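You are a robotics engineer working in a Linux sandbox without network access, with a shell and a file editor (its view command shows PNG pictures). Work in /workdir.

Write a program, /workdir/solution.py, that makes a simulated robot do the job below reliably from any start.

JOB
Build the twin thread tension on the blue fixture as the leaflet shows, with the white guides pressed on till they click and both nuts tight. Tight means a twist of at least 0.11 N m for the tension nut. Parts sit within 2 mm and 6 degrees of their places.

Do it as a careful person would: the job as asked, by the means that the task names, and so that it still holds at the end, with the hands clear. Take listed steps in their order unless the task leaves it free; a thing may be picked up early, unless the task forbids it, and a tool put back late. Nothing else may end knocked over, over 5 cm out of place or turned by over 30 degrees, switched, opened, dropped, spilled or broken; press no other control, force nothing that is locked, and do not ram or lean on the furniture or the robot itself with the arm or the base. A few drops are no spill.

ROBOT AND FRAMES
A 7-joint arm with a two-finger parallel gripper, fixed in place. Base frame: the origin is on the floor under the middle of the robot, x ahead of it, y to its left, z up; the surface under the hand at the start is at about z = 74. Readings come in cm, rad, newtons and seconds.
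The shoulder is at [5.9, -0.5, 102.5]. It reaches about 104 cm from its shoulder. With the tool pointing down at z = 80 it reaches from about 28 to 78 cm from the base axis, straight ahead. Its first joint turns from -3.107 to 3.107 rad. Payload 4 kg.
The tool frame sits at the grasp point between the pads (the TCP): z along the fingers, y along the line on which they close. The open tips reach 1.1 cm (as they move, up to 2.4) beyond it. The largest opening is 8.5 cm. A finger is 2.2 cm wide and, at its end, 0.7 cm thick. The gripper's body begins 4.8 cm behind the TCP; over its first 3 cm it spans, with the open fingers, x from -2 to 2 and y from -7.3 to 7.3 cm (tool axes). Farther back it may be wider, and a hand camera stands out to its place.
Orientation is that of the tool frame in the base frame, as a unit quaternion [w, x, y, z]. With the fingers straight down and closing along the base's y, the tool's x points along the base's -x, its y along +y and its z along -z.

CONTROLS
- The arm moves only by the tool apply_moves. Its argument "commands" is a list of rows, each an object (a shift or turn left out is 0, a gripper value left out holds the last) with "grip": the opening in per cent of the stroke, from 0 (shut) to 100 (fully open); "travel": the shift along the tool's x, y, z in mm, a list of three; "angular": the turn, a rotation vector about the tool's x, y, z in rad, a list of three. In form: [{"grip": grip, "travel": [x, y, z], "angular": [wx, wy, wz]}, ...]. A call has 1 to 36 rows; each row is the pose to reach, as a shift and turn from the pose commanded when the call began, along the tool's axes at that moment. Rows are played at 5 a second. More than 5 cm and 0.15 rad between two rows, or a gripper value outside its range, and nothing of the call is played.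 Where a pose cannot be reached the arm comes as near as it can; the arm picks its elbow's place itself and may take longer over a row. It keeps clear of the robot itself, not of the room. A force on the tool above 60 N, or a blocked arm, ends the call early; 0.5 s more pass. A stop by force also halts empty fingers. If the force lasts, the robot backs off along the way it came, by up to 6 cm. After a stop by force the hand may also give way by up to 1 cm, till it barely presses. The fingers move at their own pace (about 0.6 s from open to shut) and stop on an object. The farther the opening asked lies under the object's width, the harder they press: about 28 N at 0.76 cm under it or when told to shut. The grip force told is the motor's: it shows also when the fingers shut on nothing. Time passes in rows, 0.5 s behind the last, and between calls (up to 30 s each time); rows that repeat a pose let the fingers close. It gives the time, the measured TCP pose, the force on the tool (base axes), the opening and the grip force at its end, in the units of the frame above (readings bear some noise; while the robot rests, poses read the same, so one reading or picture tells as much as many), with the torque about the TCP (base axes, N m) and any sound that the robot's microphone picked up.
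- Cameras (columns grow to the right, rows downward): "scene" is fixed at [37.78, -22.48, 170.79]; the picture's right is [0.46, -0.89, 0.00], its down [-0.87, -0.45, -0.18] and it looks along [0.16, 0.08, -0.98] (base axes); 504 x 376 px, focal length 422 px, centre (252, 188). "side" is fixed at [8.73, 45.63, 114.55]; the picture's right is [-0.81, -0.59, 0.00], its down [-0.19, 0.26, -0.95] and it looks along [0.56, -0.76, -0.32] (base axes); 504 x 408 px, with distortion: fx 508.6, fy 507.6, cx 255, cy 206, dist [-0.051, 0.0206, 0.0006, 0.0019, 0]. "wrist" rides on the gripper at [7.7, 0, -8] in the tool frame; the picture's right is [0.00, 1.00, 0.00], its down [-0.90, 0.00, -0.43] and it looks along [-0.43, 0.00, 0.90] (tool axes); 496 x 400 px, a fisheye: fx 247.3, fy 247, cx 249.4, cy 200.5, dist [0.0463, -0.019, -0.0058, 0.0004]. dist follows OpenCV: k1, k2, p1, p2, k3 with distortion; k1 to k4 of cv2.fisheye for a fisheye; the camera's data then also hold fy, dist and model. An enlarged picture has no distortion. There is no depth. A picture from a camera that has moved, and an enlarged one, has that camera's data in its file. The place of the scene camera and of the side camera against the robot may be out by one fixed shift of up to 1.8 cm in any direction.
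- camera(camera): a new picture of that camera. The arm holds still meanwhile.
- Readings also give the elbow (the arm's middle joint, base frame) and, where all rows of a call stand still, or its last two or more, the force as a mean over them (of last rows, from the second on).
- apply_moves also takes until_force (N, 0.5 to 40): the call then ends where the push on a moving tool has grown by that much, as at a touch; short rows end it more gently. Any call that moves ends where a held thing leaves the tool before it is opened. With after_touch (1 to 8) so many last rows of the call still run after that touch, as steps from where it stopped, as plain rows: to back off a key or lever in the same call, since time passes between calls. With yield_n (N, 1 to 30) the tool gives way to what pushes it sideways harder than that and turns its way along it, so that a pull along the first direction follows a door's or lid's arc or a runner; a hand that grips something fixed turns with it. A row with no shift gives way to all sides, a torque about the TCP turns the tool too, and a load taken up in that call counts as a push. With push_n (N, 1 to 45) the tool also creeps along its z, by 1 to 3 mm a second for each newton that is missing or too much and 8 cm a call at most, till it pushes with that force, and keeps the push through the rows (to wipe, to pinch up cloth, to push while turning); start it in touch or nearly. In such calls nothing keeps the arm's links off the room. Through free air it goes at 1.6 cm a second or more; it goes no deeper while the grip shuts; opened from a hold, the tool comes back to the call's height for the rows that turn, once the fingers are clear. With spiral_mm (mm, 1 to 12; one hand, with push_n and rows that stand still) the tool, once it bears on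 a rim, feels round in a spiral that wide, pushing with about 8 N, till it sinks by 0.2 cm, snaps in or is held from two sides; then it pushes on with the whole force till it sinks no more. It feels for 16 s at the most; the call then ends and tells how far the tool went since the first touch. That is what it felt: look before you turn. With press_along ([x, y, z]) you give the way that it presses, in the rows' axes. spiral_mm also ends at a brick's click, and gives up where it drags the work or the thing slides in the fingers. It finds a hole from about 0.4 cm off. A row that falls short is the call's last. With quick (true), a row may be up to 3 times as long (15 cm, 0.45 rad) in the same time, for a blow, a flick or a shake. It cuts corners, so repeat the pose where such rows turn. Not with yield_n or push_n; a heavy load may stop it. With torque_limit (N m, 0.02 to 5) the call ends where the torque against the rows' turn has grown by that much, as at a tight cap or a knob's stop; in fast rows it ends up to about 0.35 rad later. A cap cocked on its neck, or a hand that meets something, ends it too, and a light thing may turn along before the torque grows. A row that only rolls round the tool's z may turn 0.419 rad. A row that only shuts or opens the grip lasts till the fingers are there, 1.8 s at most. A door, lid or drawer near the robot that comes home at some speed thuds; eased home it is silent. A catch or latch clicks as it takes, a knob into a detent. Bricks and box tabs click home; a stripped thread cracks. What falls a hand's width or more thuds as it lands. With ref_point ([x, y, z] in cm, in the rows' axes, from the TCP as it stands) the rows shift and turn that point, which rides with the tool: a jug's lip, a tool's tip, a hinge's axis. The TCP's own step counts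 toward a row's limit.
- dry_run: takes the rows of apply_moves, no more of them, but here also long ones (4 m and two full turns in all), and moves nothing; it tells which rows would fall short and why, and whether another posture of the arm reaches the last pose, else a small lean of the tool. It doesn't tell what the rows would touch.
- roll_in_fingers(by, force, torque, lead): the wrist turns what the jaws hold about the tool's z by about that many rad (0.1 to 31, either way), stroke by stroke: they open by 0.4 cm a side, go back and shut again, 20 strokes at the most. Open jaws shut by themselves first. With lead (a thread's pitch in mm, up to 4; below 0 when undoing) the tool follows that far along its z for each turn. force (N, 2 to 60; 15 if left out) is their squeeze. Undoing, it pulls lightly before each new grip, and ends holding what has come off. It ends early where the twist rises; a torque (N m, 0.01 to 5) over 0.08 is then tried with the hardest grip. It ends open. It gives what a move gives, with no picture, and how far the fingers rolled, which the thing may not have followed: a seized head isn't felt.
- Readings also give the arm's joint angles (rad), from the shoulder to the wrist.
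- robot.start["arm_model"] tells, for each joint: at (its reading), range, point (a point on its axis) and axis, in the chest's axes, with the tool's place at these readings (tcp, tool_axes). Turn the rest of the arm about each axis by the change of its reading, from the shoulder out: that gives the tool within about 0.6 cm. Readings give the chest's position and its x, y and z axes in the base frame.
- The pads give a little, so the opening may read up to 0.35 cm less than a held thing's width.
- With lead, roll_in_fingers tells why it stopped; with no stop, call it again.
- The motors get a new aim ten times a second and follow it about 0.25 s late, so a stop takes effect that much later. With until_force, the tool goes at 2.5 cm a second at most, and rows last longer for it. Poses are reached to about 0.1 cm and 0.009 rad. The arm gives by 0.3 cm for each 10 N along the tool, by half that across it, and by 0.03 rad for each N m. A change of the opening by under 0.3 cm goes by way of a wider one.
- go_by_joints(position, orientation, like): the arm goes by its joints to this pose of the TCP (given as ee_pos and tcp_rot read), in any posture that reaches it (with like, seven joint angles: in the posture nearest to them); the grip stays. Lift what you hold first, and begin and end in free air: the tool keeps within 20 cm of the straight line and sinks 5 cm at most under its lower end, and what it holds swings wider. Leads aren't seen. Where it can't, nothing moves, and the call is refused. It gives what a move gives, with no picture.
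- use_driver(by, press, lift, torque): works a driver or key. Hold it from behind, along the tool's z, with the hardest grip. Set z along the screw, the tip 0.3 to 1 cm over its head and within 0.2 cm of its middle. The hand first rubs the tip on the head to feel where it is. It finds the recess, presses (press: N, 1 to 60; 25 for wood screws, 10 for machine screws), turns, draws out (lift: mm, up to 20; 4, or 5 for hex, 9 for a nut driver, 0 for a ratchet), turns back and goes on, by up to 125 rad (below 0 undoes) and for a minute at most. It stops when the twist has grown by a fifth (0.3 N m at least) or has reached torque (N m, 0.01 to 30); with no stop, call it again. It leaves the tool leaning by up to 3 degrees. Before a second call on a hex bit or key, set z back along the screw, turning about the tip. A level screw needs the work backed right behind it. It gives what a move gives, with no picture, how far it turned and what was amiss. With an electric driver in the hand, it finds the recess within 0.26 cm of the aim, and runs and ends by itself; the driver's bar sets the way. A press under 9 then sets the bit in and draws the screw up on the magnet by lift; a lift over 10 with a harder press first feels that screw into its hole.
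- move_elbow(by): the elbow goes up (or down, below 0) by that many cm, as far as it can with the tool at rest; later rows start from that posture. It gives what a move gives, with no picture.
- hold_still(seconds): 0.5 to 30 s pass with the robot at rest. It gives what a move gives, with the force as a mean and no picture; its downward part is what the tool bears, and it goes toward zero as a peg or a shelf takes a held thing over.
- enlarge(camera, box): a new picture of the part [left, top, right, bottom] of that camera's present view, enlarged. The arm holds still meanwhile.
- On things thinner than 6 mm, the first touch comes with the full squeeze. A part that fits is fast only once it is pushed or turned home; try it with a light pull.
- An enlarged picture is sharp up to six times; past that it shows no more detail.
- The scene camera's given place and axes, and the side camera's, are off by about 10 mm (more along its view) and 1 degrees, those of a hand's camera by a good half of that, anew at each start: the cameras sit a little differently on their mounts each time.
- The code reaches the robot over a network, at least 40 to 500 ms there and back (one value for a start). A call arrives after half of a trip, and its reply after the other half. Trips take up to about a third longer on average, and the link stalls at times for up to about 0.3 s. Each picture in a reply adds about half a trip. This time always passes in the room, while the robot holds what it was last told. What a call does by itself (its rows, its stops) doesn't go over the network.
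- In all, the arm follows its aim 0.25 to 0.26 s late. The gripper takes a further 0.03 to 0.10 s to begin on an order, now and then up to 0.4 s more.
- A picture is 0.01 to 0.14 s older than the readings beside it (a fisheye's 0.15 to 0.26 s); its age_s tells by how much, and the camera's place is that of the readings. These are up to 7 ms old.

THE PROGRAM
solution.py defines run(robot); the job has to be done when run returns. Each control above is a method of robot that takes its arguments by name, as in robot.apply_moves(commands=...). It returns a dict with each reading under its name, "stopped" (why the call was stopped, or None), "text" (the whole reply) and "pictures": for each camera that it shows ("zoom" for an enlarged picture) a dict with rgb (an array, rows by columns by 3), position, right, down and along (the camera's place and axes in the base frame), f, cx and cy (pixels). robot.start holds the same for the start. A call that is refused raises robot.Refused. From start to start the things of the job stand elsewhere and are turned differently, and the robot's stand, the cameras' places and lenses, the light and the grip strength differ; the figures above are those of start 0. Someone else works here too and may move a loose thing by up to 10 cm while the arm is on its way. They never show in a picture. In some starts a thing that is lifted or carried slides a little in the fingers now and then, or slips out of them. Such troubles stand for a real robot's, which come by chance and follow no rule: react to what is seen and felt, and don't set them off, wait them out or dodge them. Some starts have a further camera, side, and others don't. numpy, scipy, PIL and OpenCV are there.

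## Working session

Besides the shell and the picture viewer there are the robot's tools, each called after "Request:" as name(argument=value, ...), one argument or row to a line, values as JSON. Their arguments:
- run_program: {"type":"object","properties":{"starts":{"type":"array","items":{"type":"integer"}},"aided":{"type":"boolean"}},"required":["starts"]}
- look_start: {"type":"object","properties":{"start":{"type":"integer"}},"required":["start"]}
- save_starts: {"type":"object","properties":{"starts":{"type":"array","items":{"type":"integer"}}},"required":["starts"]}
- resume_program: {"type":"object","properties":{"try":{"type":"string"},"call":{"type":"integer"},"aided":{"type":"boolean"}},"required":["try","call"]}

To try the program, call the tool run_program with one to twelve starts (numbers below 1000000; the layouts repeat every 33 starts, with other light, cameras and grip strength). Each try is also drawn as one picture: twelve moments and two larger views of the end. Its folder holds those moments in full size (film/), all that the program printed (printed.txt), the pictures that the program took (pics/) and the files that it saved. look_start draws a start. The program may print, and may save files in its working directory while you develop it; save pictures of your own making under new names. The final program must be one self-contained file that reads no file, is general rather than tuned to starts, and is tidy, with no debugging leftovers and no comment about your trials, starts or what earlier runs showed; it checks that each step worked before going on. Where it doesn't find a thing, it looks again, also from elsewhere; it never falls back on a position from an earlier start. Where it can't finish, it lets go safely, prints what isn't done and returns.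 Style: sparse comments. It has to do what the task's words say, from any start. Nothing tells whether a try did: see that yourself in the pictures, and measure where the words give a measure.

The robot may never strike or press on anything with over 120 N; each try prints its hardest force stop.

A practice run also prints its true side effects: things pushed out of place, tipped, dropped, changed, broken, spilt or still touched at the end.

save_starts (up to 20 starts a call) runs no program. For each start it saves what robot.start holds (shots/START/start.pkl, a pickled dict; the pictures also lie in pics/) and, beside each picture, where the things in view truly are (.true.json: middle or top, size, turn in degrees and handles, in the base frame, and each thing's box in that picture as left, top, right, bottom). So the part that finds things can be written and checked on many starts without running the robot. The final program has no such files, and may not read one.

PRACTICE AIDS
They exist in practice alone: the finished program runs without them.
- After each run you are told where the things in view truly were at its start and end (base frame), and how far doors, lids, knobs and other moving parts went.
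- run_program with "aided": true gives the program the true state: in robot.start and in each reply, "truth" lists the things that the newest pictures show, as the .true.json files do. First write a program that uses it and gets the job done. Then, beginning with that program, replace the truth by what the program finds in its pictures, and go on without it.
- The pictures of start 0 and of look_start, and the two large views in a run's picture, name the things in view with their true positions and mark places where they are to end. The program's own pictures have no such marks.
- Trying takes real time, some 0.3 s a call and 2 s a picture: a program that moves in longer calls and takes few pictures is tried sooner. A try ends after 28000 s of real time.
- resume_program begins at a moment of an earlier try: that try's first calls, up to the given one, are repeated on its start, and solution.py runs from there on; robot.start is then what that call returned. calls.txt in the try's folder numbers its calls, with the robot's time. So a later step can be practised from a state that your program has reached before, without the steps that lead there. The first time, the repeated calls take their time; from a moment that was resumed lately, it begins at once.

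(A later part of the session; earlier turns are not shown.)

```bash
cd /workdir && sed -n 1,62p runs/011_start5/notes.txt | cut -c1-230; echo; sed -n 1,45p runs/011_start4/notes.txt | cut -c1-230
```

```text
  30   30.3 calibrate [ 56.11 -10.2   74.     0.  ] -> [ 56.34 -10.03  74.04  -0.  ] [ 0.09  0.25 -0.65  0.    0.    0.01]
  37   39.9 identify . guide [60.24  2.52 75.3 ] -> (0.46 <guide [60.25  2.51 74.04] >) 
  39   41.2 identify . guide [69.54  0.87 75.3 ] -> (0.42 <guide [69.48  0.77 74.04] >) 
  41   42.5 identify . guide [56.64 26.22 75.3 ] -> (0.40 <guide [56.58 25.98 74.04] >) 
  43   43.7 identify . guide [88.89  6.72 75.3 ] -> (0.13 <guide [88.3   6.36 74.04] >) 
  45   44.9 identify . guide [87.69  6.87 75.3 ] -> (0.15 <guide [88.25  6.38 74.04] >) 
  45   44.9 scan [58.36 13.97 74.04] guide 3 -> None t f f t t t g g
  50   51.9 scan [ 58.32 -34.03  74.04] guide 3 -> None t f f t t t g g s s s s s s n n
  50   51.9 plan_grasp <guide [60.25  2.51 74.04] > -> grasp(yaw -1.39 lean -0.00 [0.   0.   2.84] 2.27) 
  56   62.5       place_outline (0.51 [60.33  2.55 74.04])
  56   62.5       polish (0.48 [60.34  2.54 73.95])
  56   62.5 measure <guide [60.25  2.51 74.04] > [60.25  2.51 86.04] # 2.27 -> True 
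  56   62.5 plan_grasp <guide [60.34  2.54 73.95] > -> grasp(yaw -1.39 lean -0.00 [0.   0.   2.84] 2.27) 
  59   68.3       steer 1 mm [-0.64  1.66  1.63] [ 0.01 -0.2  -0.67]
  61   71.4       steer 1 mm [ 0.09 -0.25  1.33] [0.89 0.55 0.03]
  63   74.1 pick <guide [60.25  2.51 74.04] > -> True <guide [-0.04 -0.    2.84] > w 1.29
  66   77.5 measure_held  -> 0.81 <guide [-0.02  0.    2.84] >
  70   84.0       steer 3 mm [-1.27  0.52  2.88] [0.23 0.52 0.38]
  71   86.6 thread [ 54.43 -16.23  78.21] 0.45 -> None [ 54.46 -16.28  77.78] F [0.3 0.1 0.6]
  72   89.0     apply_moves [ 54.4  -16.23  80.23] F [0.7, 0.2, 5.5] w 1.29 heard: snap
  77   93.7       polish (0.52 [ 54.43 -16.23  77.46])
  77   93.7 seated guide [ 54.43 -16.23  77.44] -> <guide [ 54.43 -16.23  77.46] > 
  77   93.7 plan_grasp <guide [69.48  0.77 74.04] > -> grasp(yaw -0.38 lean -0.00 [0.   0.   2.84] 2.27) 
  83  100.6       place_outline (0.51 [69.65  0.78 74.04])
  83  100.6       polish (0.46 [69.57  0.81 74.29])
  83  100.6 measure <guide [69.48  0.77 74.04] > [69.48  0.77 86.04] # 2.27 -> True 
  83  100.6 plan_grasp <guide [69.57  0.81 74.29] > -> grasp(yaw -0.38 lean -0.00 [0.   0.   2.84] 2.27) 
  85  105.1       steer 0 mm [ 0.42 -0.17  0.3 ] [ 0.42 -0.17  0.3 ]
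  86  107.3       steer 0 mm [-0.44  0.13 -0.7 ] [-0.44  0.13 -0.7 ]
  88  110.0 pick <guide [69.48  0.77 74.04] > -> True <guide [-0.05  0.    2.77] > w 1.24
  91  113.7 measure_held  -> 0.72 <guide [-0.13  0.    3.07] >
  95  120.0       steer 3 mm [1.58 1.33 2.41] [-0.16 -0.5   0.51]
  96  122.5 thread [ 54.44 -10.03  78.21] 0.45 -> None [ 54.43 -10.02  77.65] F [-0.9 -0.1 -1. ]
  97  124.7     apply_moves [54.33 -9.98 80.48] F [-2.0, -0.3, 4.5] w 1.24 heard: snap
 102  129.4       polish (0.50 [ 54.44 -10.01  77.41])
 102  129.4 seated guide [ 54.44 -10.03  77.44] -> <guide [ 54.44 -10.01  77.41] > 
 107  135.5 identify . guide [56.77 26.31 75.3 ] -> (0.51 <guide [56.62 25.97 74.04] >) 
 107  135.5 scan [54.45 -3.83 78.21] guide 1 -> None t f f t t t s s s s s s n n g
 107  135.5 plan_grasp <guide [56.62 25.97 74.04] > -> grasp(yaw 0.08 lean -0.00 [0.   0.   2.84] 2.27) 
 113  144.0       place_outline (0.46 [56.76 26.04 74.04])
 113  144.0       polish (0.48 [56.75 26.04 74.03])
 113  144.0 measure <guide [56.62 25.97 74.04] > [56.62 25.97 86.04] # 2.27 -> True 
 113  144.0 plan_grasp <guide [56.75 26.04 74.03] > -> grasp(yaw 0.08 lean -0.00 [0.   0.   2.84] 2.27) 
 116  150.5       steer 1 mm [ 1.38 -0.73 -1.61] [ 0.48 -0.13 -0.21]
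 117  152.7       steer 0 mm [ 0.4  -0.57 -0.71] [ 0.4  -0.57 -0.71]
 119  155.4 pick <guide [56.62 25.97 74.04] > -> True <guide [0.04 0.   2.77] > w 1.29
 122  159.4 measure_held  -> 0.83 <guide [0.04 0.01 2.77] >
 125  165.2       steer 2 mm [ 0.07  1.16 -1.69] [ 0.27 -0.44  0.41]
 126  168.0 thread [54.45 -3.83 78.21] 0.45 -> None [54.4  -3.79 77.76] F [ 0.5 -0.5 -0.1]
 127  170.6     apply_moves [54.47 -3.86 80.19] F [0.8, -1.0, 1.6] w 1.29 heard: snap stopped in row 9: the force on the tool changed by as much as was asked; the commanded pose now lies on the row's line, as far along as the tool
 132  175.2       polish (0.48 [54.45 -3.86 77.35])
 132  175.2 seated guide [54.45 -3.83 77.44] -> <guide [54.45 -3.86 77.35] > 
 132  175.2 plan_grasp <felt washer [58.62 13.95 76.44] > -> grasp(yaw -0.13 lean -0.00 [0.   0.   1.89] 3.04) 
 135  179.1       place_outline (0.82 [58.68 13.99 76.44])
 135  179.1 measure <felt washer [58.62 13.95 76.44] > [58.62 13.95 86.04] # 3.04 -> True 
 137  184.2       steer 1 mm [ 1.24  1.15 -0.4 ] [ 0.74  0.15 -0.4 ]
 138  186.0       steer 0 mm [-0.37 -0.01  0.5 ] [-0.37 -0.01  0.5 ]
 140  188.7 pick <felt washer [58.62 13.95 76.44] > -> True <felt washer [-0.04  0.    1.94] > w 2.1
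 143  192.3 measure_held  -> 0.83 <felt washer [-0.1   0.01  1.94] >
 145  195.8       steer 1 mm [ 2.68 -0.39  3.71] [0.08 0.21 0.11]
 146  197.9     apply_moves [ 57.29 -13.09  83.56] F [0.1, -1.4, -0.1] w 2.1 stopped in row 8: the force on the tool changed by as much as was asked; the commanded pose now lies on the row's line, as far along as the tool got
 149  199.9 measure_held  -> 0.84 <felt washer [-0.1   0.01  1.94] >

  30   30.9 calibrate [56.05 -4.31 74.    0.  ] -> [56.32 -5.01 74.02  0.  ] [-0.09  0.34 -0.02 -0.   -0.01 -0.01]
  37   40.8 identify . guide [74.81 22.65 75.28] -> (0.45 <guide [74.53 22.55 74.02] >) 
  39   42.1 identify . guide [52.46  5.7  75.28] -> (0.42 <guide [52.68  5.47 74.02] >) 
  41   43.4 identify . guide [49.16 18.3  75.28] -> (0.59 <guide [49.24 18.36 74.02] >) 
  41   43.4 scan [58.29 18.99 74.02] guide 3 -> None t f f t t t g g g
  46   50.3 scan [ 58.36 -29.01  74.02] guide 3 -> None t f f t t t g g g s s s s s s n n
  46   50.3 plan_grasp <guide [52.68  5.47 74.02] > -> grasp(yaw -1.32 lean 0.48 [0.42 0.   2.99] 2.27) 
  52   59.9       place_outline (0.77 [52.66  5.5  74.02])
  52   59.9       polish (0.75 [52.68  5.44 73.95])
  52   59.9 measure <guide [52.68  5.47 74.02] > [52.43  6.45 86.02] # 2.27 -> True 
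  52   59.9 plan_grasp <guide [52.68  5.44 73.95] > -> grasp(yaw -1.32 lean 0.36 [-0.13  0.    3.09] 2.27) 
  54   66.2       steer 0 mm [-0.31  0.85 -0.69] [-0.31  0.85 -0.69]
  56   69.4       steer 1 mm [-0.95 -0.35  0.12] [-0.71 -0.01  0.4 ]
  58   72.1 pick <guide [52.68  5.47 74.02] > -> True <guide [-0.13  0.    3.13] [-0.35  0.01 -0.94]> w 1.22
  61   75.8 measure_held  -> 0.66 <guide [-0.1  -0.01  3.13] [-0.35  0.01 -0.94]>
  64   81.4       steer 2 mm [ 2.04 -1.06  1.95] [ 0.04 -0.36  0.85]
  65   83.8     apply_moves [ 53.5  -10.58  80.81] F [0.7, -1.4, 0.8] w 1.22 stopped in row 9: the force on the tool changed by as much as was asked; the commanded pose now lies on the row's line, as far along as the tool got
  65   83.8 thread [ 54.43 -11.22  78.19] 0.45 -> None [ 54.48 -11.27  77.91] F [ 0.7 -1.4  0.8]
  66   86.6     apply_moves [ 53.51 -10.59  80.22] F [-1.6, -2.1, 6.0] w 1.26 heard: snap
  71   91.7       polish (0.70 [ 54.43 -11.21  77.33])
  71   91.7 seated guide [ 54.43 -11.22  77.42] -> <guide [ 54.43 -11.21  77.33] > 
  71   91.7 plan_grasp <guide [49.24 18.36 74.02] > -> grasp(yaw 0.01 lean -0.00 [0.   0.   2.84] 2.27) 
  77  100.3       place_outline (0.65 [49.32 18.39 74.02])
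  77  100.3       polish (0.65 [49.32 18.39 73.98])
  77  100.3 measure <guide [49.24 18.36 74.02] > [49.24 18.36 86.02] # 2.27 -> True 
  77  100.3 plan_grasp <guide [49.32 18.39 73.98] > -> grasp(yaw 0.01 lean -0.00 [0.   0.   2.84] 2.27) 
  80  106.5       steer 1 mm [1.29 1.59 1.88] [ 0.49 -0.01  0.38]
  82  109.6       steer 1 mm [-1.42  1.33 -0.62] [0.14 0.43 0.78]
  84  112.4 pick <guide [49.24 18.36 74.02] > -> True <guide [ 0.01 -0.    2.92] > w 1.29
  87  116.0 measure_held  -> 0.82 <guide [-0.03 -0.02  2.92] >
  89  120.7       steer 1 mm [1.82 0.99 2.27] [ 0.22 -0.41  0.47]
  90  123.2 thread [54.42 -5.02 78.19] 0.45 -> None [54.42 -5.01 77.79] F [-0.3 -0.5  0.1]
  91  125.8     apply_moves [54.4  -5.01 80.29] F [-0.5, -0.8, 6.3] w 1.29 heard: snap
  96  130.5       polish (0.72 [54.42 -5.03 77.33])
  96  130.5 seated guide [54.42 -5.02 77.42] -> <guide [54.42 -5.03 77.33] > 
  96  130.5 plan_grasp <guide [74.53 22.55 74.02] > -> grasp(yaw 0.08 lean 0.12 [0.56 0.   2.84] 2.27) 
 102  138.3       place_outline (0.54 [74.65 22.49 74.02])
 102  138.3       polish (0.57 [74.62 22.49 74.04])
 102  138.3 measure <guide [74.53 22.55 74.02] > [74.74 22.56 86.02] # 2.27 -> True 
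 102  138.3 plan_grasp <guide [74.62 22.49 74.04] > -> grasp(yaw 0.07 lean 0.24 [0.66 0.   2.84] 2.27) 
 105  145.5       steer 1 mm [1.39 0.3  2.53] [0.19 0.77 0.23]
 106  148.0     apply_moves [74.65 22.57 77.  ] F [1.2, 1.0, 0.9] w 2.27 stopped in row 8: the force on the tool changed by as much as was asked; the commanded pose now lies on the row's line, as far along as the tool got
 108  151.5 pick <guide [74.53 22.55 74.02] > -> True <guide [ 0.74 -0.    2.87] [-0.24 -0.   -0.97]> w 1.27
 111  155.7 measure_held  -> 0.79 <guide [0.69 0.   2.87] [-0.24 -0.   -0.97]>
 114  161.4       steer 2 mm [-1.4  -0.96  5.47] [-0.4  -0.26 -0.13]
```

Request:
run_program(
  starts=[6,7,8,9,10,11,33,34,35,36,37,38],
)

```text
start 6: the program ran to its end; ended at 1145 s after 524 calls; force stops 0; side effects: none; picture: runs/012_start6/film.png
truly, at the start (base frame, cm): felt washer middle [55.6, 14.2, 76.6], turned -87.0 degrees; felt washer middle [55.3, 19.8, 76.6], turned -87.0 degrees; tension disc middle [61.4, 8.9, 76.6], turned -87.0 degrees; tension disc middle [61.2, 14.5, 76.6], turned -87.0 degrees; tension disc middle [60.9, 20.0, 76.6], turned -87.0 degrees; tension disc middle [55.8, 8.6, 76.6], turned -87.0 degrees; spring cup middle [57.3, -40.8, 76.6], turned -73.0 degrees; spring cup middle [55.6, -35.5, 76.6], turned -73.0 degrees; tension spring middle [64.3, -44.5, 77.1], turned -73.0 degrees; tension spring middle [62.7, -39.2, 77.1], turned -73.0 degrees; stop washer middle [61.0, -33.8, 76.5], turned -73.0 degrees; stop washer middle [59.0, -46.2, 76.5], turned -73.0 degrees; thread guide middle [54.9, -20.6, 74.9], turned 130.0 degrees; thread guide middle [66.6, -17.9, 74.9], turned -92.0 degrees; thread guide middle [74.2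, -4.4, 74.9], turned -136.0 degrees; tension nut middle [68.0, -37.5, 77.1], turned -73.0 degrees
truly, at the end (base frame, cm): felt washer middle [62.2, -18.1, 77.6], turned -118.0 degrees; felt washer middle [62.2, -11.9, 77.6], turned -105.0 degrees; tension disc middle [62.2, -18.1, 77.9], turned -111.0 degrees; tension disc middle [62.2, -18.1, 78.2], turned -106.0 degrees; tension disc middle [62.2, -11.9, 78.2], turned -116.0 degrees; tension disc middle [62.2, -11.9, 77.9], turned -105.0 degrees; spring cup middle [62.2, -11.9, 78.6], turned -40.0 degrees; spring cup middle [62.2, -18.1, 78.6], turned -40.0 degrees; tension spring middle [62.2, -11.9, 79.5], turned -40.0 degrees; tension spring middle [62.2, -18.1, 79.5], turned -54.0 degrees; stop washer middle [62.2, -18.1, 80.4], turned -59.0 degrees; stop washer middle [62.2, -12.0, 80.4], turned -37.0 degrees; thread guide middle [59.4, -21.2, 78.3], turned -110.0 degrees; thread guide middle [59.4, -15.0, 78.3], turned 37.0 degrees; thread guide middle [59.4, -8.8, 78.3], turned -142.0 degrees; tension nut middle [62.2, -11.9, 81.2], turned -61.0 degrees
The twin thread tension is built.

start 7: the program ran to its end; ended at 1035 s after 474 calls; force stops 0; side effects: none; picture: runs/012_start7/film.png
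truly, at the start (base frame, cm): felt washer middle [53.1, 5.0, 76.6], turned -112.0 degrees; felt washer middle [55.2, 10.2, 76.6], turned -112.0 degrees; tension disc middle [56.1, -2.3, 76.6], turned -112.0 degrees; tension disc middle [58.2, 2.9, 76.6], turned -112.0 degrees; tension disc middle [60.4, 8.1, 76.6], turned -112.0 degrees; tension disc middle [51.0, -0.2, 76.6], turned -112.0 degrees; spring cup middle [49.7, -45.1, 76.6], turned -79.0 degrees; spring cup middle [48.7, -39.6, 76.6], turned -79.0 degrees; tension spring middle [56.3, -49.5, 77.1], turned -79.0 degrees; tension spring middle [55.2, -44.0, 77.1], turned -79.0 degrees; stop washer middle [54.2, -38.5, 76.5], turned -79.0 degrees; stop washer middle [50.8, -50.6, 76.5], turned -79.0 degrees; thread guide middle [57.0, 17.2, 74.9], turned 127.0 degrees; thread guide middle [60.5, -8.4, 74.9], turned 22.0 degrees; thread guide middle [74.6, -17.6, 74.9], turned -140.0 degrees; tension nut middle [60.7, -43.0, 77.1], turned -79.0 degrees
truly, at the end (base frame, cm): felt washer middle [57.2, -23.1, 77.6], turned -145.0 degrees; felt washer middle [57.2, -16.9, 77.6], turned -138.0 degrees; tension disc middle [57.2, -23.1, 77.9], turned -136.0 degrees; tension disc middle [57.2, -23.1, 78.2], turned -145.0 degrees; tension disc middle [57.2, -16.9, 78.2], turned -140.0 degrees; tension disc middle [57.2, -16.9, 77.9], turned -135.0 degrees; spring cup middle [57.2, -16.9, 78.6], turned -58.0 degrees; spring cup middle [57.2, -23.1, 78.6], turned -62.0 degrees; tension spring middle [57.2, -16.9, 79.5], turned -50.0 degrees; tension spring middle [57.2, -23.1, 79.5], turned -67.0 degrees; stop washer middle [57.2, -23.1, 80.4], turned -71.0 degrees; stop washer middle [57.3, -16.9, 80.4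], turned -48.0 degrees; thread guide middle [54.4, -13.8, 78.3], turned 91.0 degrees; thread guide middle [54.4, -26.2, 78.3], turned -49.0 degrees; thread guide middle [54.4, -20.0, 78.3], turned -148.0 degrees; tension nut middle [57.2, -16.9, 81.2], turned -65.0 degrees
The twin thread tension is built.

start 8: the program ran to its end; ended at 1102 s after 463 calls; force stops 0; side effects: none; picture: runs/012_start8/film.png
truly, at the start (base frame, cm): felt washer middle [55.0, 30.0, 76.6], turned -96.0 degrees; felt washer middle [55.5, 35.6, 76.6], turned -96.0 degrees; tension disc middle [60.0, 23.9, 76.6], turned -96.0 degrees; tension disc middle [60.5, 29.5, 76.6], turned -96.0 degrees; tension disc middle [61.1, 35.0, 76.6], turned -96.0 degrees; tension disc middle [54.4, 24.5, 76.6], turned -96.0 degrees; spring cup middle [56.2, -29.7, 76.6], turned -88.0 degrees; spring cup middle [56.0, -24.1, 76.6], turned -88.0 degrees; tension spring middle [62.0, -35.0, 77.1], turned -88.0 degrees; tension spring middle [61.8, -29.4, 77.1], turned -88.0 degrees; stop washer middle [61.6, -23.8, 76.5], turned -88.0 degrees; stop washer middle [56.4, -35.3, 76.5], turned -88.0 degrees; thread guide middle [49.2, -9.6, 74.9], turned -96.0 degrees; thread guide middle [67.5, -6.3, 74.9], turned 8.0 degrees; thread guide middle [72.6, 12.2, 74.9], turned -119.0 degrees; tension nut middle [67.4, -29.2, 77.1], turned -88.0 degrees
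truly, at the end (base frame, cm): felt washer middle [57.2, -3.1, 77.6], turned -135.0 degrees; felt washer middle [57.2, 3.1, 77.6], turned -126.0 degrees; tension disc middle [57.2, -3.1, 77.9], turned -127.0 degrees; tension disc middle [57.2, -3.1, 78.2], turned -132.0 degrees; tension disc middle [57.2, 3.1, 78.2], turned -127.0 degrees; tension disc middle [57.2, 3.1, 77.9], turned -123.0 degrees; spring cup middle [57.2, 3.1, 78.6], turned -56.0 degrees; spring cup middle [57.2, -3.1, 78.6], turned -61.0 degrees; tension spring middle [57.2, 3.1, 79.5], turned -56.0 degrees; tension spring middle [57.2, -3.1, 79.5], turned -59.0 degrees; thread guide middle [54.4, 6.2, 78.3], turned -84.0 degrees; thread guide middle [54.4, -6.2, 78.3], turned 7.0 degrees; thread guide middle [54.4, 0.0, 78.3], turned -133.0 degrees; tension nut middle [57.2, 3.1, 81.2], turned -67.0 degrees; tension nut middle [57.2, -3.1, 81.2], turned -79.0 degrees; leaflet middle [87.3, 5.5, 87.3], turned -89.0 degrees
The twin thread tension is built.

start 9: the program ran to its end; ended at 1056 s after 452 calls; force stops 0; side effects: none; picture: runs/012_start9/film.png
truly, at the start (base frame, cm): felt washer middle [58.9, 19.4, 76.6], turned -88.0 degrees; felt washer middle [58.7, 25.0, 76.6], turned -88.0 degrees; tension disc middle [64.7, 14.0, 76.6], turned -88.0 degrees; tension disc middle [64.5, 19.6, 76.6], turned -88.0 degrees; tension disc middle [64.3, 25.2, 76.6], turned -88.0 degrees; tension disc middle [59.1, 13.8, 76.6], turned -88.0 degrees; spring cup middle [49.1, -26.0, 76.6], turned -118.0 degrees; spring cup middle [51.7, -21.1, 76.6], turned -118.0 degrees; tension spring middle [51.4, -33.6, 77.1], turned -118.0 degrees; tension spring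 middle [54.0, -28.6, 77.1], turned -118.0 degrees; stop washer middle [56.6, -23.7, 76.5], turned -118.0 degrees; stop washer middle [46.5, -31.0, 76.5], turned -118.0 degrees; thread guide middle [76.2, 27.9, 74.9], turned -110.0 degrees; thread guide middle [64.9, -2.6, 74.9], turned -36.0 degrees; thread guide middle [53.0, 12.0, 74.9], turned 120.0 degrees; tension nut middle [59.0, -31.2, 77.1], turned -118.0 degrees
truly, at the end (base frame, cm): felt washer middle [57.2, -8.1, 77.6], turned -116.0 degrees; felt washer middle [57.2, -1.9, 77.6], turned -121.0 degrees; tension disc middle [57.2, -1.9, 77.9], turned -97.0 degrees; tension disc middle [57.2, -8.1, 78.2], turned -111.0 degrees; tension disc middle [57.2, -1.9, 78.2], turned -107.0 degrees; tension disc middle [57.2, -8.1, 77.9], turned -107.0 degrees; spring cup middle [57.2, -1.9, 78.6], turned -98.0 degrees; spring cup middle [57.2, -8.1, 78.6], turned -107.0 degrees; tension spring middle [57.2, -1.9, 79.5], turned -98.0 degrees; tension spring middle [57.2, -8.1, 79.5], turned -88.0 degrees; thread guide middle [54.4, 1.2, 78.3], turned -131.0 degrees; thread guide middle [54.4, -11.2, 78.3], turned -48.0 degrees; thread guide middle [54.4, -5.0, 78.3], turned 99.0 degrees; tension nut middle [57.2, -1.9, 81.2], turned -90.0 degrees; tension nut middle [57.2, -8.1, 81.2], turned -114.0 degrees; peg board middle [64.5, 19.6, 75.4], turned -88.0 degrees
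The twin thread tension is built.

start 10: the program ran to its end; ended at 1063 s after 459 calls; force stops 0; side effects: none; picture: runs/012_start10/film.png
truly, at the start (base frame, cm): felt washer middle [49.8, 16.0, 76.6], turned -77.0 degrees; felt washer middle [48.5, 21.5, 76.6], turned -77.0 degrees; tension disc middle [56.5, 11.8, 76.6], turned -77.0 degrees; tension disc middle [55.2, 17.3, 76.6], turned -77.0 degrees; tension disc middle [54.0, 22.7, 76.6], turned -77.0 degrees; tension disc middle [51.0, 10.6, 76.6], turned -77.0 degrees; spring cup middle [53.6, -31.1, 76.6], turned -112.0 degrees; spring cup middle [55.7, -26.0, 76.6], turned -112.0 degrees; tension spring middle [56.6, -38.4, 77.1], turned -112.0 degrees; tension spring middle [58.7, -33.3, 77.1], turned -112.0 degrees; stop washer middle [60.9, -28.1, 76.5], turned -112.0 degrees; stop washer middle [51.4, -36.3, 76.5], turned -112.0 degrees; thread guide middle [50.6, 1.3, 74.9], turned -85.0 degrees; thread guide middle [63.6, 1.1, 74.9], turned -30.0 degrees; thread guide middle [75.1, 9.7, 74.9], turned 8.0 degrees; tension nut middle [63.9, -35.4, 77.1], turned -112.0 degrees
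truly, at the end (base frame, cm): felt washer middle [57.2, -13.1, 77.6], turned -108.0 degrees; felt washer middle [57.2, -6.9, 77.6], turned -113.0 degrees; tension disc middle [57.2, -6.9, 77.9], turned -92.0 degrees; tension disc middle [57.2, -13.1, 78.2], turned -113.0 degrees; tension disc middle [57.2, -6.9, 78.2], turned -110.0 degrees; tension disc middle [57.2, -13.1, 77.9], turned -98.0 degrees; spring cup middle [57.2, -6.9, 78.6], turned -94.0 degrees; spring cup middle [57.2, -13.1, 78.6], turned -99.0 degrees; tension spring middle [57.2, -6.9, 79.5], turned -80.0 degrees; tension spring middle [57.2, -13.1, 79.5], turned -99.0 degrees; stop washer middle [57.2, -13.1, 80.4], turned -99.0 degrees; stop washer middle [57.2, -6.9, 80.4], turned -88.0 degrees; thread guide middle [54.4, -3.8, 78.3], turned -142.0 degrees; thread guide middle [54.4, -16.2, 78.3], turned -50.0 degrees; thread guide middle [54.4, -10.0, 78.3], turned -3.0 degrees; tension nut middle [57.2, -6.9, 81.2], turned -95.0 degrees
The twin thread tension is built.

start 11: the program ran to its end; ended at 1180 s after 506 calls; force stops 0; side effects: none; picture: runs/012_start11/film.png
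truly, at the start (base frame, cm): felt washer middle [49.3, 13.5, 76.6], turned -83.0 degrees; felt washer middle [48.6, 19.0, 76.6], turned -83.0 degrees; tension disc middle [55.6, 8.6, 76.6], turned -83.0 degrees; tension disc middle [54.9, 14.2, 76.6], turned -83.0 degrees; tension disc middle [54.1, 19.7, 76.6], turned -83.0 degrees; tension disc middle [50.0, 7.9, 76.6], turned -83.0 degrees; spring cup middle [54.3, -39.4, 76.6], turned -116.0 degrees; spring cup middle [56.7, -34.3, 76.6], turned -116.0 degrees; tension spring middle [56.8, -46.9, 77.1], turned -116.0 degrees; tension spring middle [59.3, -41.8, 77.1], turned -116.0 degrees; stop washer middle [61.8, -36.8, 76.5], turned -116.0 degrees; stop washer middle [51.8, -44.4, 76.5], turned -116.0 degrees; thread guide middle [51.1, -7.2, 74.9], turned 78.0 degrees; thread guide middle [61.4, 21.3, 76.3], turned 85.0 degrees; thread guide middle [66.4, -16.3, 74.9], turned 95.0 degrees; tension nut middle [64.3, -44.3, 77.1], turned -116.0 degrees
truly, at the end (base frame, cm): felt washer middle [57.2, -18.2, 77.6], turned -117.0 degrees; felt washer middle [57.2, -11.9, 77.6], turned -122.0 degrees; tension disc middle [57.2, -18.1, 77.9], turned -101.0 degrees; tension disc middle [57.2, -18.1, 78.2], turned -115.0 degrees; tension disc middle [57.2, -11.9, 78.2], turned -120.0 degrees; tension disc middle [57.2, -11.9, 77.9], turned -101.0 degrees; spring cup middle [57.2, -11.9, 78.6], turned -96.0 degrees; spring cup middle [57.2, -18.1, 78.6], turned -105.0 degrees; tension spring middle [57.2, -11.9, 79.5], turned -84.0 degrees; tension spring middle [57.2, -18.1, 79.5], turned -105.0 degrees; thread guide middle [54.4, -15.0, 78.3], turned 87.0 degrees; thread guide middle [54.4, -8.8,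 78.3], turned 55.0 degrees; thread guide middle [54.4, -21.2, 78.3], turned 86.0 degrees; tension nut middle [57.2, -11.9, 81.2], turned -101.0 degrees; tension nut middle [57.2, -18.1, 81.2], turned -102.0 degrees; leaflet middle [84.6, -16.8, 87.3], turned -93.0 degrees
The twin thread tension is built.

start 33: the program ran to its end; ended at 1123 s after 485 calls; force stops 0; side effects: none; picture: runs/012_start33/film.png
truly, at the start (base frame, cm): felt washer middle [59.5, 6.7, 76.6], turned -104.0 degrees; felt washer middle [60.8, 12.1, 76.6], turned -104.0 degrees; tension disc middle [63.6, -0.1, 76.6], turned -104.0 degrees; tension disc middle [64.9, 5.4, 76.6], turned -104.0 degrees; tension disc middle [66.2, 10.8, 76.6], turned -104.0 degrees; tension disc middle [58.2, 1.2, 76.6], turned -104.0 degrees; spring cup middle [52.9, -38.9, 76.6], turned -109.0 degrees; spring cup middle [54.8, -33.6, 76.6], turned -109.0 degrees; tension spring middle [56.4, -46.0, 77.1], turned -109.0 degrees; tension spring middle [58.2, -40.7, 77.1], turned -109.0 degrees; stop washer middle [60.1, -35.5, 76.5], turned -109.0 degrees; stop washer middle [51.1, -44.2, 76.5], turned -109.0 degrees; thread guide middle [49.0, 6.6, 74.9], turned -50.0 degrees; thread guide middle [49.6, 0.3, 74.9], turned -4.0 degrees; thread guide middle [67.3, -16.5, 74.9], turned -156.0 degrees; tension nut middle [63.5, -42.6, 77.1], turned -109.0 degrees
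truly, at the end (base frame, cm): felt washer middle [57.2, -18.1, 77.6], turned -131.0 degrees; felt washer middle [57.2, -11.9, 77.6], turned -137.0 degrees; tension disc middle [57.2, -18.1, 77.9], turned -118.0 degrees; tension disc middle [57.2, -18.1, 78.2], turned -126.0 degrees; tension disc middle [57.2, -11.9, 78.2], turned -127.0 degrees; tension disc middle [57.2, -11.9, 77.9], turned -115.0 degrees; spring cup middle [57.2, -11.9, 78.6], turned -81.0 degrees; spring cup middle [57.2, -18.1, 78.6], turned -92.0 degrees; tension spring middle [57.2, -11.9, 79.5], turned -70.0 degrees; tension spring middle [57.2, -18.1, 79.5], turned -88.0 degrees; stop washer middle [57.2, -18.1, 80.4], turned -95.0 degrees; stop washer middle [57.2, -12.0, 80.4], turned -69.0 degrees; thread guide middle [54.4, -8.8, 78.3], turned -68.0 degrees; thread guide middle [54.4, -15.0, 78.3], turned -21.0 degrees; thread guide middle [54.4, -21.2, 78.3], turned -163.0 degrees; tension nut middle [57.2, -11.9, 81.2], turned -92.0 degrees
The twin thread tension is built.

start 34: the program ran to its end; ended at 1166 s after 496 calls; force stops 0; side effects: none; picture: runs/012_start34/film.png
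truly, at the start (base frame, cm): felt washer middle [54.2, 11.8, 76.6], turned -107.0 degrees; felt washer middle [55.9, 17.2, 76.6], turned -107.0 degrees; tension disc middle [57.9, 4.8, 76.6], turned -107.0 degrees; tension disc middle [59.6, 10.2, 76.6], turned -107.0 degrees; tension disc middle [61.2, 15.6, 76.6], turned -107.0 degrees; tension disc middle [52.6, 6.5, 76.6], turned -107.0 degrees; spring cup middle [58.7, -35.5, 76.6], turned -110.0 degrees; spring cup middle [60.6, -30.3, 76.6], turned -110.0 degrees; tension spring middle [62.0, -42.7, 77.1], turned -110.0 degrees; tension spring middle [63.9, -37.5, 77.1], turned -110.0 degrees; stop washer middle [65.9, -32.2, 76.5], turned -110.0 degrees; stop washer middle [56.7, -40.8, 76.5], turned -110.0 degrees; thread guide middle [66.0, -10.5, 74.9], turned 126.0 degrees; thread guide middle [67.0, -15.9, 74.9], turned -104.0 degrees; thread guide middle [59.8, 23.9, 74.9], turned 123.0 degrees; tension nut middle [69.2, -39.4, 77.1], turned -110.0 degrees
truly, at the end (base frame, cm): felt washer middle [57.2, -13.1, 77.6], turned -146.0 degrees; felt washer middle [57.2, -6.9, 77.6], turned -138.0 degrees; tension disc middle [57.2, -13.1, 77.9], turned -127.0 degrees; tension disc middle [57.2, -13.1, 78.2], turned -133.0 degrees; tension disc middle [57.2, -6.9, 78.2], turned -136.0 degrees; tension disc middle [57.2, -6.9, 77.9], turned -123.0 degrees; spring cup middle [57.2, -6.9, 78.6], turned -84.0 degrees; spring cup middle [57.2, -13.1, 78.6], turned -99.0 degrees; tension spring middle [57.2, -6.9, 79.5], turned -88.0 degrees; tension spring middle [57.2, -13.1, 79.5], turned -92.0 degrees; stop washer middle [57.2, -6.9, 80.4], turned -76.0 degrees; thread guide middle [54.4, -10.0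, 78.3], turned 125.0 degrees; thread guide middle [54.4, -16.2, 78.3], turned -109.0 degrees; thread guide middle [54.4, -3.8, 78.3], turned 91.0 degrees; tension nut middle [57.2, -6.9, 81.2], turned -91.0 degrees; tension nut middle [57.2, -13.1, 81.2], turned -106.0 degrees
The twin thread tension is built.

start 35: the program ran to its end; ended at 1172 s after 591 calls; force stops 0; side effects: none; picture: runs/012_start35/film.png
truly, at the start (base frame, cm): felt washer middle [56.7, 14.0, 76.6], turned -96.0 degrees; felt washer middle [57.3, 19.6, 76.6], turned -96.0 degrees; tension disc middle [61.6, 7.8, 76.6], turned -96.0 degrees; tension disc middle [62.2, 13.4, 76.6], turned -96.0 degrees; tension disc middle [62.8, 19.0, 76.6], turned -96.0 degrees; tension disc middle [56.1, 8.4, 76.6], turned -96.0 degrees; spring cup middle [56.3, -32.4, 76.6], turned -119.0 degrees; spring cup middle [59.0, -27.5, 76.6], turned -119.0 degrees; tension spring middle [58.5, -40.0, 77.1], turned -119.0 degrees; tension spring middle [61.2, -35.1, 77.1], turned -119.0 degrees; stop washer middle [63.9, -30.2, 76.5], turned -119.0 degrees; stop washer middle [53.6, -37.3, 76.5], turned -119.0 degrees; thread guide middle [84.1, 16.2, 74.9], turned 73.0 degrees; thread guide middle [62.7, 26.5, 74.9], turned -5.0 degrees; thread guide middle [79.8, 5.0, 74.9], turned -126.0 degrees; tension nut middle [66.1, -37.8, 77.1], turned -119.0 degrees
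truly, at the end (base frame, cm): felt washer middle [62.2, -13.1, 77.6], turned -142.0 degrees; felt washer middle [62.2, -6.9, 77.6], turned -132.0 degrees; tension disc middle [62.2, -13.1, 77.9], turned -118.0 degrees; tension disc middle [62.2, -13.1, 78.2], turned -130.0 degrees; tension disc middle [62.2, -7.0, 78.2], turned -127.0 degrees; tension disc middle [62.2, -6.9, 77.9], turned -116.0 degrees; spring cup middle [62.2, -6.9, 78.6], turned -90.0 degrees; spring cup middle [62.2, -13.1, 78.6], turned -96.0 degrees; tension spring middle [62.2, -6.9, 79.5], turned -90.0 degrees; tension spring middle [62.2, -13.1, 79.5], turned -102.0 degrees; stop washer middle [62.2, -13.2, 80.4], turned -98.0 degrees; stop washer middle [62.2, -6.9, 80.4], turned -99.0 degrees; thread guide middle [59.4, -3.8, 78.3], turned 53.0 degrees; thread guide middle [59.4, -10.0, 78.3], turned -41.0 degrees; thread guide middle [59.4, -16.2, 78.3], turned -148.0 degrees; tension nut middle [62.2, -6.9, 81.2], turned -99.0 degrees
The twin thread tension is built.

start 36: the program ran to its end; ended at 1078 s after 510 calls; force stops 0; side effects: none; picture: runs/012_start36/film.png
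truly, at the start (base frame, cm): felt washer middle [60.9, 2.7, 76.6], turned -89.0 degrees; felt washer middle [60.9, 8.3, 76.6], turned -89.0 degrees; tension disc middle [66.6, -2.9, 76.6], turned -89.0 degrees; tension disc middle [66.5, 2.7, 76.6], turned -89.0 degrees; tension disc middle [66.5, 8.3, 76.6], turned -89.0 degrees; tension disc middle [61.0, -2.9, 76.6], turned -89.0 degrees; spring cup middle [45.8, -45.1, 76.6], turned -93.0 degrees; spring cup middle [46.2, -39.5, 76.6], turned -93.0 degrees; tension spring middle [51.1, -51.1, 77.1], turned -93.0 degrees; tension spring middle [51.4, -45.5, 77.1], turned -93.0 degrees; stop washer middle [51.8, -39.9, 76.5], turned -93.0 degrees; stop washer middle [45.5, -50.7, 76.5], turned -93.0 degrees; thread guide middle [50.7, 12.7, 74.9], turned 160.0 degrees; thread guide middle [65.4, -19.5, 74.9], turned -165.0 degrees; thread guide middle [49.4, 5.1, 74.9], turned -171.0 degrees; tension nut middle [57.0, -45.8, 77.1], turned -93.0 degrees
truly, at the end (base frame, cm): felt washer middle [57.2, -23.1, 77.6], turned -113.0 degrees; felt washer middle [57.2, -16.9, 77.6], turned -114.0 degrees; tension disc middle [57.2, -16.9, 77.9], turned -96.0 degrees; tension disc middle [57.2, -23.1, 78.2], turned -111.0 degrees; tension disc middle [57.2, -16.9, 78.2], turned -113.0 degrees; tension disc middle [57.2, -23.1, 77.9], turned -108.0 degrees; spring cup middle [57.2, -16.9, 78.6], turned -68.0 degrees; spring cup middle [57.2, -23.1, 78.6], turned -73.0 degrees; tension spring middle [57.2, -16.9, 79.5], turned -65.0 degrees; tension spring middle [57.2, -23.1, 79.5], turned -72.0 degrees; stop washer middle [57.2, -23.1, 80.4], turned -73.0 degrees; stop washer middle [57.2, -16.9, 80.4], turned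 -68.0 degrees; thread guide middle [54.4, -20.0, 78.3], turned 121.0 degrees; thread guide middle [54.4, -26.2, 78.3], turned -173.0 degrees; thread guide middle [54.4, -13.8, 78.3], turned 167.0 degrees; tension nut middle [57.2, -16.9, 81.2], turned -76.0 degrees
The twin thread tension is built.

start 37: the program ran to its end; ended at 562 s after 349 calls; force stops 0; side effects: none; picture: runs/012_start37/film.png
truly, at the start (base frame, cm): felt washer middle [59.8, 22.5, 76.6], turned -88.0 degrees; felt washer middle [59.6, 28.1, 76.6], turned -88.0 degrees; tension disc middle [65.5, 17.1, 76.6], turned -88.0 degrees; tension disc middle [65.4, 22.7, 76.6], turned -88.0 degrees; tension disc middle [65.2, 28.3, 76.6], turned -88.0 degrees; tension disc middle [59.9, 16.9, 76.6], turned -88.0 degrees; spring cup middle [55.9, -32.9, 76.6], turned -63.0 degrees; spring cup middle [53.3, -27.9, 76.6], turned -63.0 degrees; tension spring middle [63.4, -35.4, 77.1], turned -63.0 degrees; tension spring middle [60.8, -30.4, 77.1], turned -63.0 degrees; stop washer middle [58.3, -25.4, 76.5], turned -63.0 degrees; stop washer middle [58.4, -37.9, 76.5], turned -63.0 degrees; thread guide middle [49.3, 18.4, 74.9], turned 127.0 degrees; thread guide middle [52.7, 5.5, 74.9], turned 92.0 degrees; thread guide middle [74.7, 22.5, 74.9], turned -173.0 degrees; tension nut middle [65.8, -27.9, 77.1], turned -63.0 degrees
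truly, at the end (base frame, cm): felt washer middle [57.2, -8.1, 77.6], turned -122.0 degrees; felt washer middle [57.2, -1.9, 77.6], turned -119.0 degrees; tension disc middle [57.2, -1.9, 77.9], turned -107.0 degrees; tension disc middle [57.2, -8.1, 78.2], turned -122.0 degrees; tension disc middle [57.2, -1.9, 78.2], turned -122.0 degrees; tension disc middle [57.2, -8.1, 77.9], turned -117.0 degrees; spring cup middle [57.2, -1.9, 78.6], turned -30.0 degrees; spring cup middle [57.2, -8.1, 78.6], turned -44.0 degrees; tension spring middle [63.4, -35.4, 77.1], turned -63.0 degrees; tension spring middle [57.2, -8.1, 80.7], turned -43.0 degrees; stop washer middle [58.3, -25.4, 76.5], turned -63.0 degrees; stop washer middle [58.4, -37.9, 76.5], turned -63.0 degrees; thread guide middle [54.4, -5.0, 78.3], turned 98.0 degrees; thread guide middle [54.4, -11.2, 78.3], turned -13.0 degrees; thread guide middle [54.4, 1.2, 78.3], turned -164.0 degrees; tension nut middle [65.8, -27.9, 77.1], turned -63.0 degrees
Not done: the spring does not sit in its place.

start 38: the program ran to its end; ended at 1058 s after 445 calls; force stops 0; side effects: none; picture: runs/012_start38/film.png
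truly, at the start (base frame, cm): felt washer middle [58.7, 14.0, 76.6], turned -90.0 degrees; felt washer middle [58.7, 19.6, 76.6], turned -90.0 degrees; tension disc middle [64.3, 8.4, 76.6], turned -90.0 degrees; tension disc middle [64.3, 14.0, 76.6], turned -90.0 degrees; tension disc middle [64.3, 19.6, 76.6], turned -90.0 degrees; tension disc middle [58.7, 8.4, 76.6], turned -90.0 degrees; spring cup middle [56.4, -39.1, 76.6], turned -75.0 degrees; spring cup middle [55.0, -33.7, 76.6], turned -75.0 degrees; tension spring middle [63.3, -43.1, 77.1], turned -75.0 degrees; tension spring middle [61.8, -37.7, 77.1], turned -75.0 degrees; stop washer middle [60.4, -32.3, 76.5], turned -75.0 degrees; stop washer middle [57.8, -44.5, 76.5], turned -75.0 degrees; thread guide middle [60.3, 2.6, 74.9], turned -51.0 degrees; thread guide middle [56.7, 26.1, 74.9], turned 25.0 degrees; thread guide middle [69.6, 0.8, 74.9], turned -5.0 degrees; tension nut middle [67.2, -36.3, 77.1], turned -75.0 degrees
truly, at the end (base frame, cm): felt washer middle [57.2, -13.1, 77.6], turned -120.0 degrees; felt washer middle [57.2, -6.9, 77.6], turned -120.0 degrees; tension disc middle [57.2, -6.9, 77.9], turned -102.0 degrees; tension disc middle [57.2, -13.1, 78.2], turned -119.0 degrees; tension disc middle [57.2, -6.9, 78.2], turned -121.0 degrees; tension disc middle [57.2, -13.1, 77.9], turned -112.0 degrees; spring cup middle [57.2, -6.9, 78.6], turned -50.0 degrees; spring cup middle [57.2, -13.1, 78.6], turned -62.0 degrees; tension spring middle [57.2, -6.9, 79.5], turned -61.0 degrees; tension spring middle [57.2, -13.1, 79.5], turned -62.0 degrees; stop washer middle [57.2, -13.1, 80.4], turned -63.0 degrees; thread guide middle [54.4, -16.2, 78.3], turned -100.0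 degrees; thread guide middle [54.4, -3.8, 78.3], turned -5.0 degrees; thread guide middle [54.4, -10.0, 78.3], turned -17.0 degrees; tension nut middle [57.2, -6.9, 81.2], turned -62.0 degrees; tension nut middle [57.2, -13.1, 81.2], turned -75.0 degrees
The twin thread tension is built.
```

```bash
cd /workdir; python3 summ.py runs/012_start*; tail -32 runs/012_start37/notes.txt | cut -c1-220
```

```text
== runs/012_start10 221  458 1061.1
   tries [1, 1, 2, 1, 1, 1, 1, 1, 1, 1, 1, 1, 1, 1, 2, 1, 1]
== runs/012_start11 243  505 1178.2
  HELD  250  411.3 measure_held  -> 0.81 <tension disc [0.15 0.02 1.85] > was [-0.02, -0.0, 1.85]
   tries [1, 2, 1, 3, 2, 1, 2, 1, 1, 1, 3, 2, 1, 1, 2, 1, 1]
== runs/012_start33 235  484 1120.0
   tries [1, 1, 6, 1, 1, 1, 1, 1, 1, 1, 1, 3, 1, 1, 1, 1, 1]
== runs/012_start34 238  495 1164.2
   tries [1, 1, 4, 1, 1, 1, 1, 1, 1, 1, 1, 3, 1, 2, 3, 1, 1]
== runs/012_start35 275  590 1170.2
     86  120.1 pick <guide [84.17 16.19 74.03] > -> False None w 2.29
     86  120.1 pick <guide [84.17 16.19 74.03] > -> False None w 2.29
     92  126.3 measure <guide [84.12 16.15 73.98] > [83.12 15.99 86.03] # 2.27 -> False 
     92  126.3 pick <guide [84.12 16.15 73.98] > -> False None w 5.0
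     92  126.3 pick <guide [84.12 16.15 73.98] > -> False None w 5.0
  HELD  215  290.4 measure_held  -> 0.75 <felt washer [0.06 0.   1.73] > was [0.04, -0.0, 1.92]
  HELD  386  531.3 measure_held  -> 0.90 <spring cup [0.21 0.01 1.9 ] > was [0.02, -0.0, 1.9]
  HELD  438  606.3 measure_held  -> 0.87 <spring [0.22 0.   2.02] > was [0.08, -0.0, 2.02]
  HELD  497  688.3 measure_held  -> 0.81 <stop washer [0.16 0.01 1.97] > was [0.02, -0.0, 1.97]
   tries [1, 3, 1, 2, 2, 1, 2, 1, 3, 2, 1, 3, 1, 1, 1, 1, 2]
== runs/012_start36 258  509 1076.5
  HELD  128  178.2 measure_held  -> 0.76 <guide [-0.05  0.    2.96] > was [0.05, 0.01, 2.81]
  HELD  186  268.3 measure_held  -> 0.72 <tension disc [0.15 0.   1.88] > was [-0.05, 0.0, 1.87]
  HELD  351  504.0 measure_held  -> 0.68 <spring [ 0.12 -0.04  1.95] > was [0.12, -0.03, 1.95]
  HELD  357  511.3 measure_held  -> 0.67 <spring [ 0.12 -0.03  1.95] > was [0.12, -0.04, 1.95]
   tries [1, 1, 3, 1, 1, 3, 1, 1, 3, 1, 2, 3, 3, 1, 2, 3, 1]
== runs/012_start37 162  348  559.8
  HELD  100  152.0 measure_held  -> 0.79 <guide [-0.02  0.    2.77] > was [-0.13, 0.01, 2.93]
  HELD  230  366.6 measure_held  -> 0.75 <tension disc [-0.12  0.    1.97] > was [-0.06, 0.0, 1.8]
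    348  559.8 seated spring [57.22 -8.08 78.82] -> None 
   tries [1, 2, 1, 1, 1, 1, 1, 1, 1, 1, 1, 1]
== runs/012_start38 226  444 1056.0
  HELD   61   86.8 measure_held  -> 0.65 <guide [-0.14 -0.04  2.89] > was [-0.02, 0.0, 2.89]
   tries [1, 1, 1, 1, 1, 1, 1, 1, 1, 1, 2, 2, 3, 2, 1, 1, 1]
== runs/012_start6 240  523 1142.2
   tries [1, 3, 2, 1, 1, 3, 1, 1, 1, 2, 1, 3, 1, 2, 1, 2, 1]
== runs/012_start7 228  473 1032.7
   tries [1, 1, 1, 1, 2, 1, 1, 1, 3, 1, 1, 3, 1, 1, 1, 1, 1]
== runs/012_start8 231  462 1100.0
  HELD  262  434.4 measure_held  -> 0.87 <spring cup [0.07 0.   1.65] > was [-0.01, -0.0, 1.97]
   tries [1, 1, 1, 2, 1, 1, 1, 1, 1, 3, 1, 3, 3, 1, 1, 1, 1]
== runs/012_start9 218  451 1053.8
  HELD   62   89.2 measure_held  -> 0.62 <guide [-0.02 -0.01  2.83] > was [-0.03, -0.0, 2.83]
  HELD   87  130.1 measure_held  -> 0.64 <guide [0.03 0.   2.75] > was [-0.04, 0.0, 2.75]
  HELD  114  174.1 measure_held  -> 0.64 <guide [ 0.26 -0.01  2.78] [-0.24 -0.   -0.97]> was [0.13, 0.0, 2.78]
  HELD  246  394.2 measure_held  -> 0.76 <tension disc [0.02 0.   2.12] > was [0.07, 0.0, 1.94]
   tries [1, 1, 1, 1, 1, 1, 1, 1, 1, 2, 1, 1, 1, 1, 1, 2, 1]
 293  468.9       steer 1 mm [ 1.45 -0.82  0.25] [0.69 0.18 0.75]
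 294  471.1       steer 0 mm [-0.54 -0.45 -0.85] [-0.54 -0.45 -0.85]
 296  474.2 pick <spring cup [ 53.3  -27.87  76.42] > -> True <spring cup [-0.05  0.    1.85] > w 2.0
 299  477.7 measure_held  -> 0.93 <spring cup [-0.1   0.02  1.85] >
 301  481.9       steer 1 mm [-1.54 -1.42  3.1 ] [ 0.06 -0.32 -0.1 ]
 302  484.8 thread [57.22 -8.08 81.56] 0.60 -> None [57.22 -8.11 81.02] F [-0.2 -0.4  0.2]
 308  492.3       polish (0.56 [57.22 -8.03 78.28])
 308  492.3 seated spring cup [57.22 -8.08 78.42] -> <spring cup [57.22 -8.03 78.28] > 
 308  492.3 plan_grasp <spring cup [ 55.81 -32.87  76.42] > -> grasp(yaw -0.18 lean -0.00 [0.   0.   1.94] 2.90) 
 311  496.7       place_outline (0.69 [ 55.83 -32.93  76.42])
 311  496.7 measure <spring cup [ 55.81 -32.87  76.42] > [ 55.81 -32.87  86.02] # 2.90 -> True 
 313  501.8       steer 1 mm [ 0.69 -1.78 -1.65] [0.63 0.17 0.05]
 314  503.9       steer 0 mm [-0.43 -0.31  0.15] [-0.43 -0.31  0.15]
 316  507.0 pick <spring cup [ 55.81 -32.87  76.42] > -> True <spring cup [-0.04  0.    1.95] > w 2.03
 319  511.3 measure_held  -> 0.92 <spring cup [-0.01  0.01  1.95] >
 321  515.3       steer 1 mm [ 0.41  0.21 -0.3 ] [ 0.31  0.21 -0.4 ]
 322  518.3 thread [57.23 -1.88 81.56] 0.60 -> None [57.19 -1.84 81.  ] F [ 0.3 -1.2 -0.2]
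 328  526.1       polish (0.55 [57.23 -1.85 78.24])
 328  526.1 seated spring cup [57.23 -1.88 78.42] -> <spring cup [57.23 -1.85 78.24] > 
 328  526.1 plan_grasp <spring [ 60.77 -30.3   76.42] > -> grasp(yaw -0.10 lean -0.00 [0.   0.   1.94] 2.69) 
 331  531.0       place_outline (0.81 [ 60.77 -30.33  76.42])
 331  531.0 measure <spring [ 60.77 -30.3   76.42] > [ 60.77 -30.3   86.02] # 2.69 -> True 
 333  535.4       steer 1 mm [-1.6   0.23  1.05] [-0.1   0.19 -0.15]
 334  537.9       steer 0 mm [-0.1   0.03 -0.95] [-0.1   0.03 -0.95]
 336  541.0 pick <spring [ 60.77 -30.3   76.42] > -> True <spring [-0.01 -0.    1.84] > w 1.71
 339  544.8 measure_held  -> 0.82 <spring [ 0.01 -0.03  1.84] >
 341  548.8       steer 1 mm [ 0.7  -0.93  2.5 ] [-0.1   0.37  0.3 ]
 342  552.4     apply_moves [57.2  -8.11 82.83] F [-0.8, -0.2, 0.3] w 1.71 stopped in row 12: the force on the tool changed by as much as was asked; the commanded pose now lies on the row's line, as far along as the tool
 342  552.4 thread [57.22 -8.08 81.56] 0.60 -> None [57.2  -8.15 80.99] F [-0.8 -0.2  0.3]
 343  554.5     apply_moves [57.17 -8.08 81.86] F [0.0, 0.2, 0.6] w 1.71 stopped in row 6: the force on the tool changed by as much as was asked; the commanded pose now lies on the row's line, as far along as the tool go
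 348  559.8       polish (0.21 [57.22 -8.23 78.9 ])
 348  559.8 seated spring [57.22 -8.08 78.82] -> None 
```

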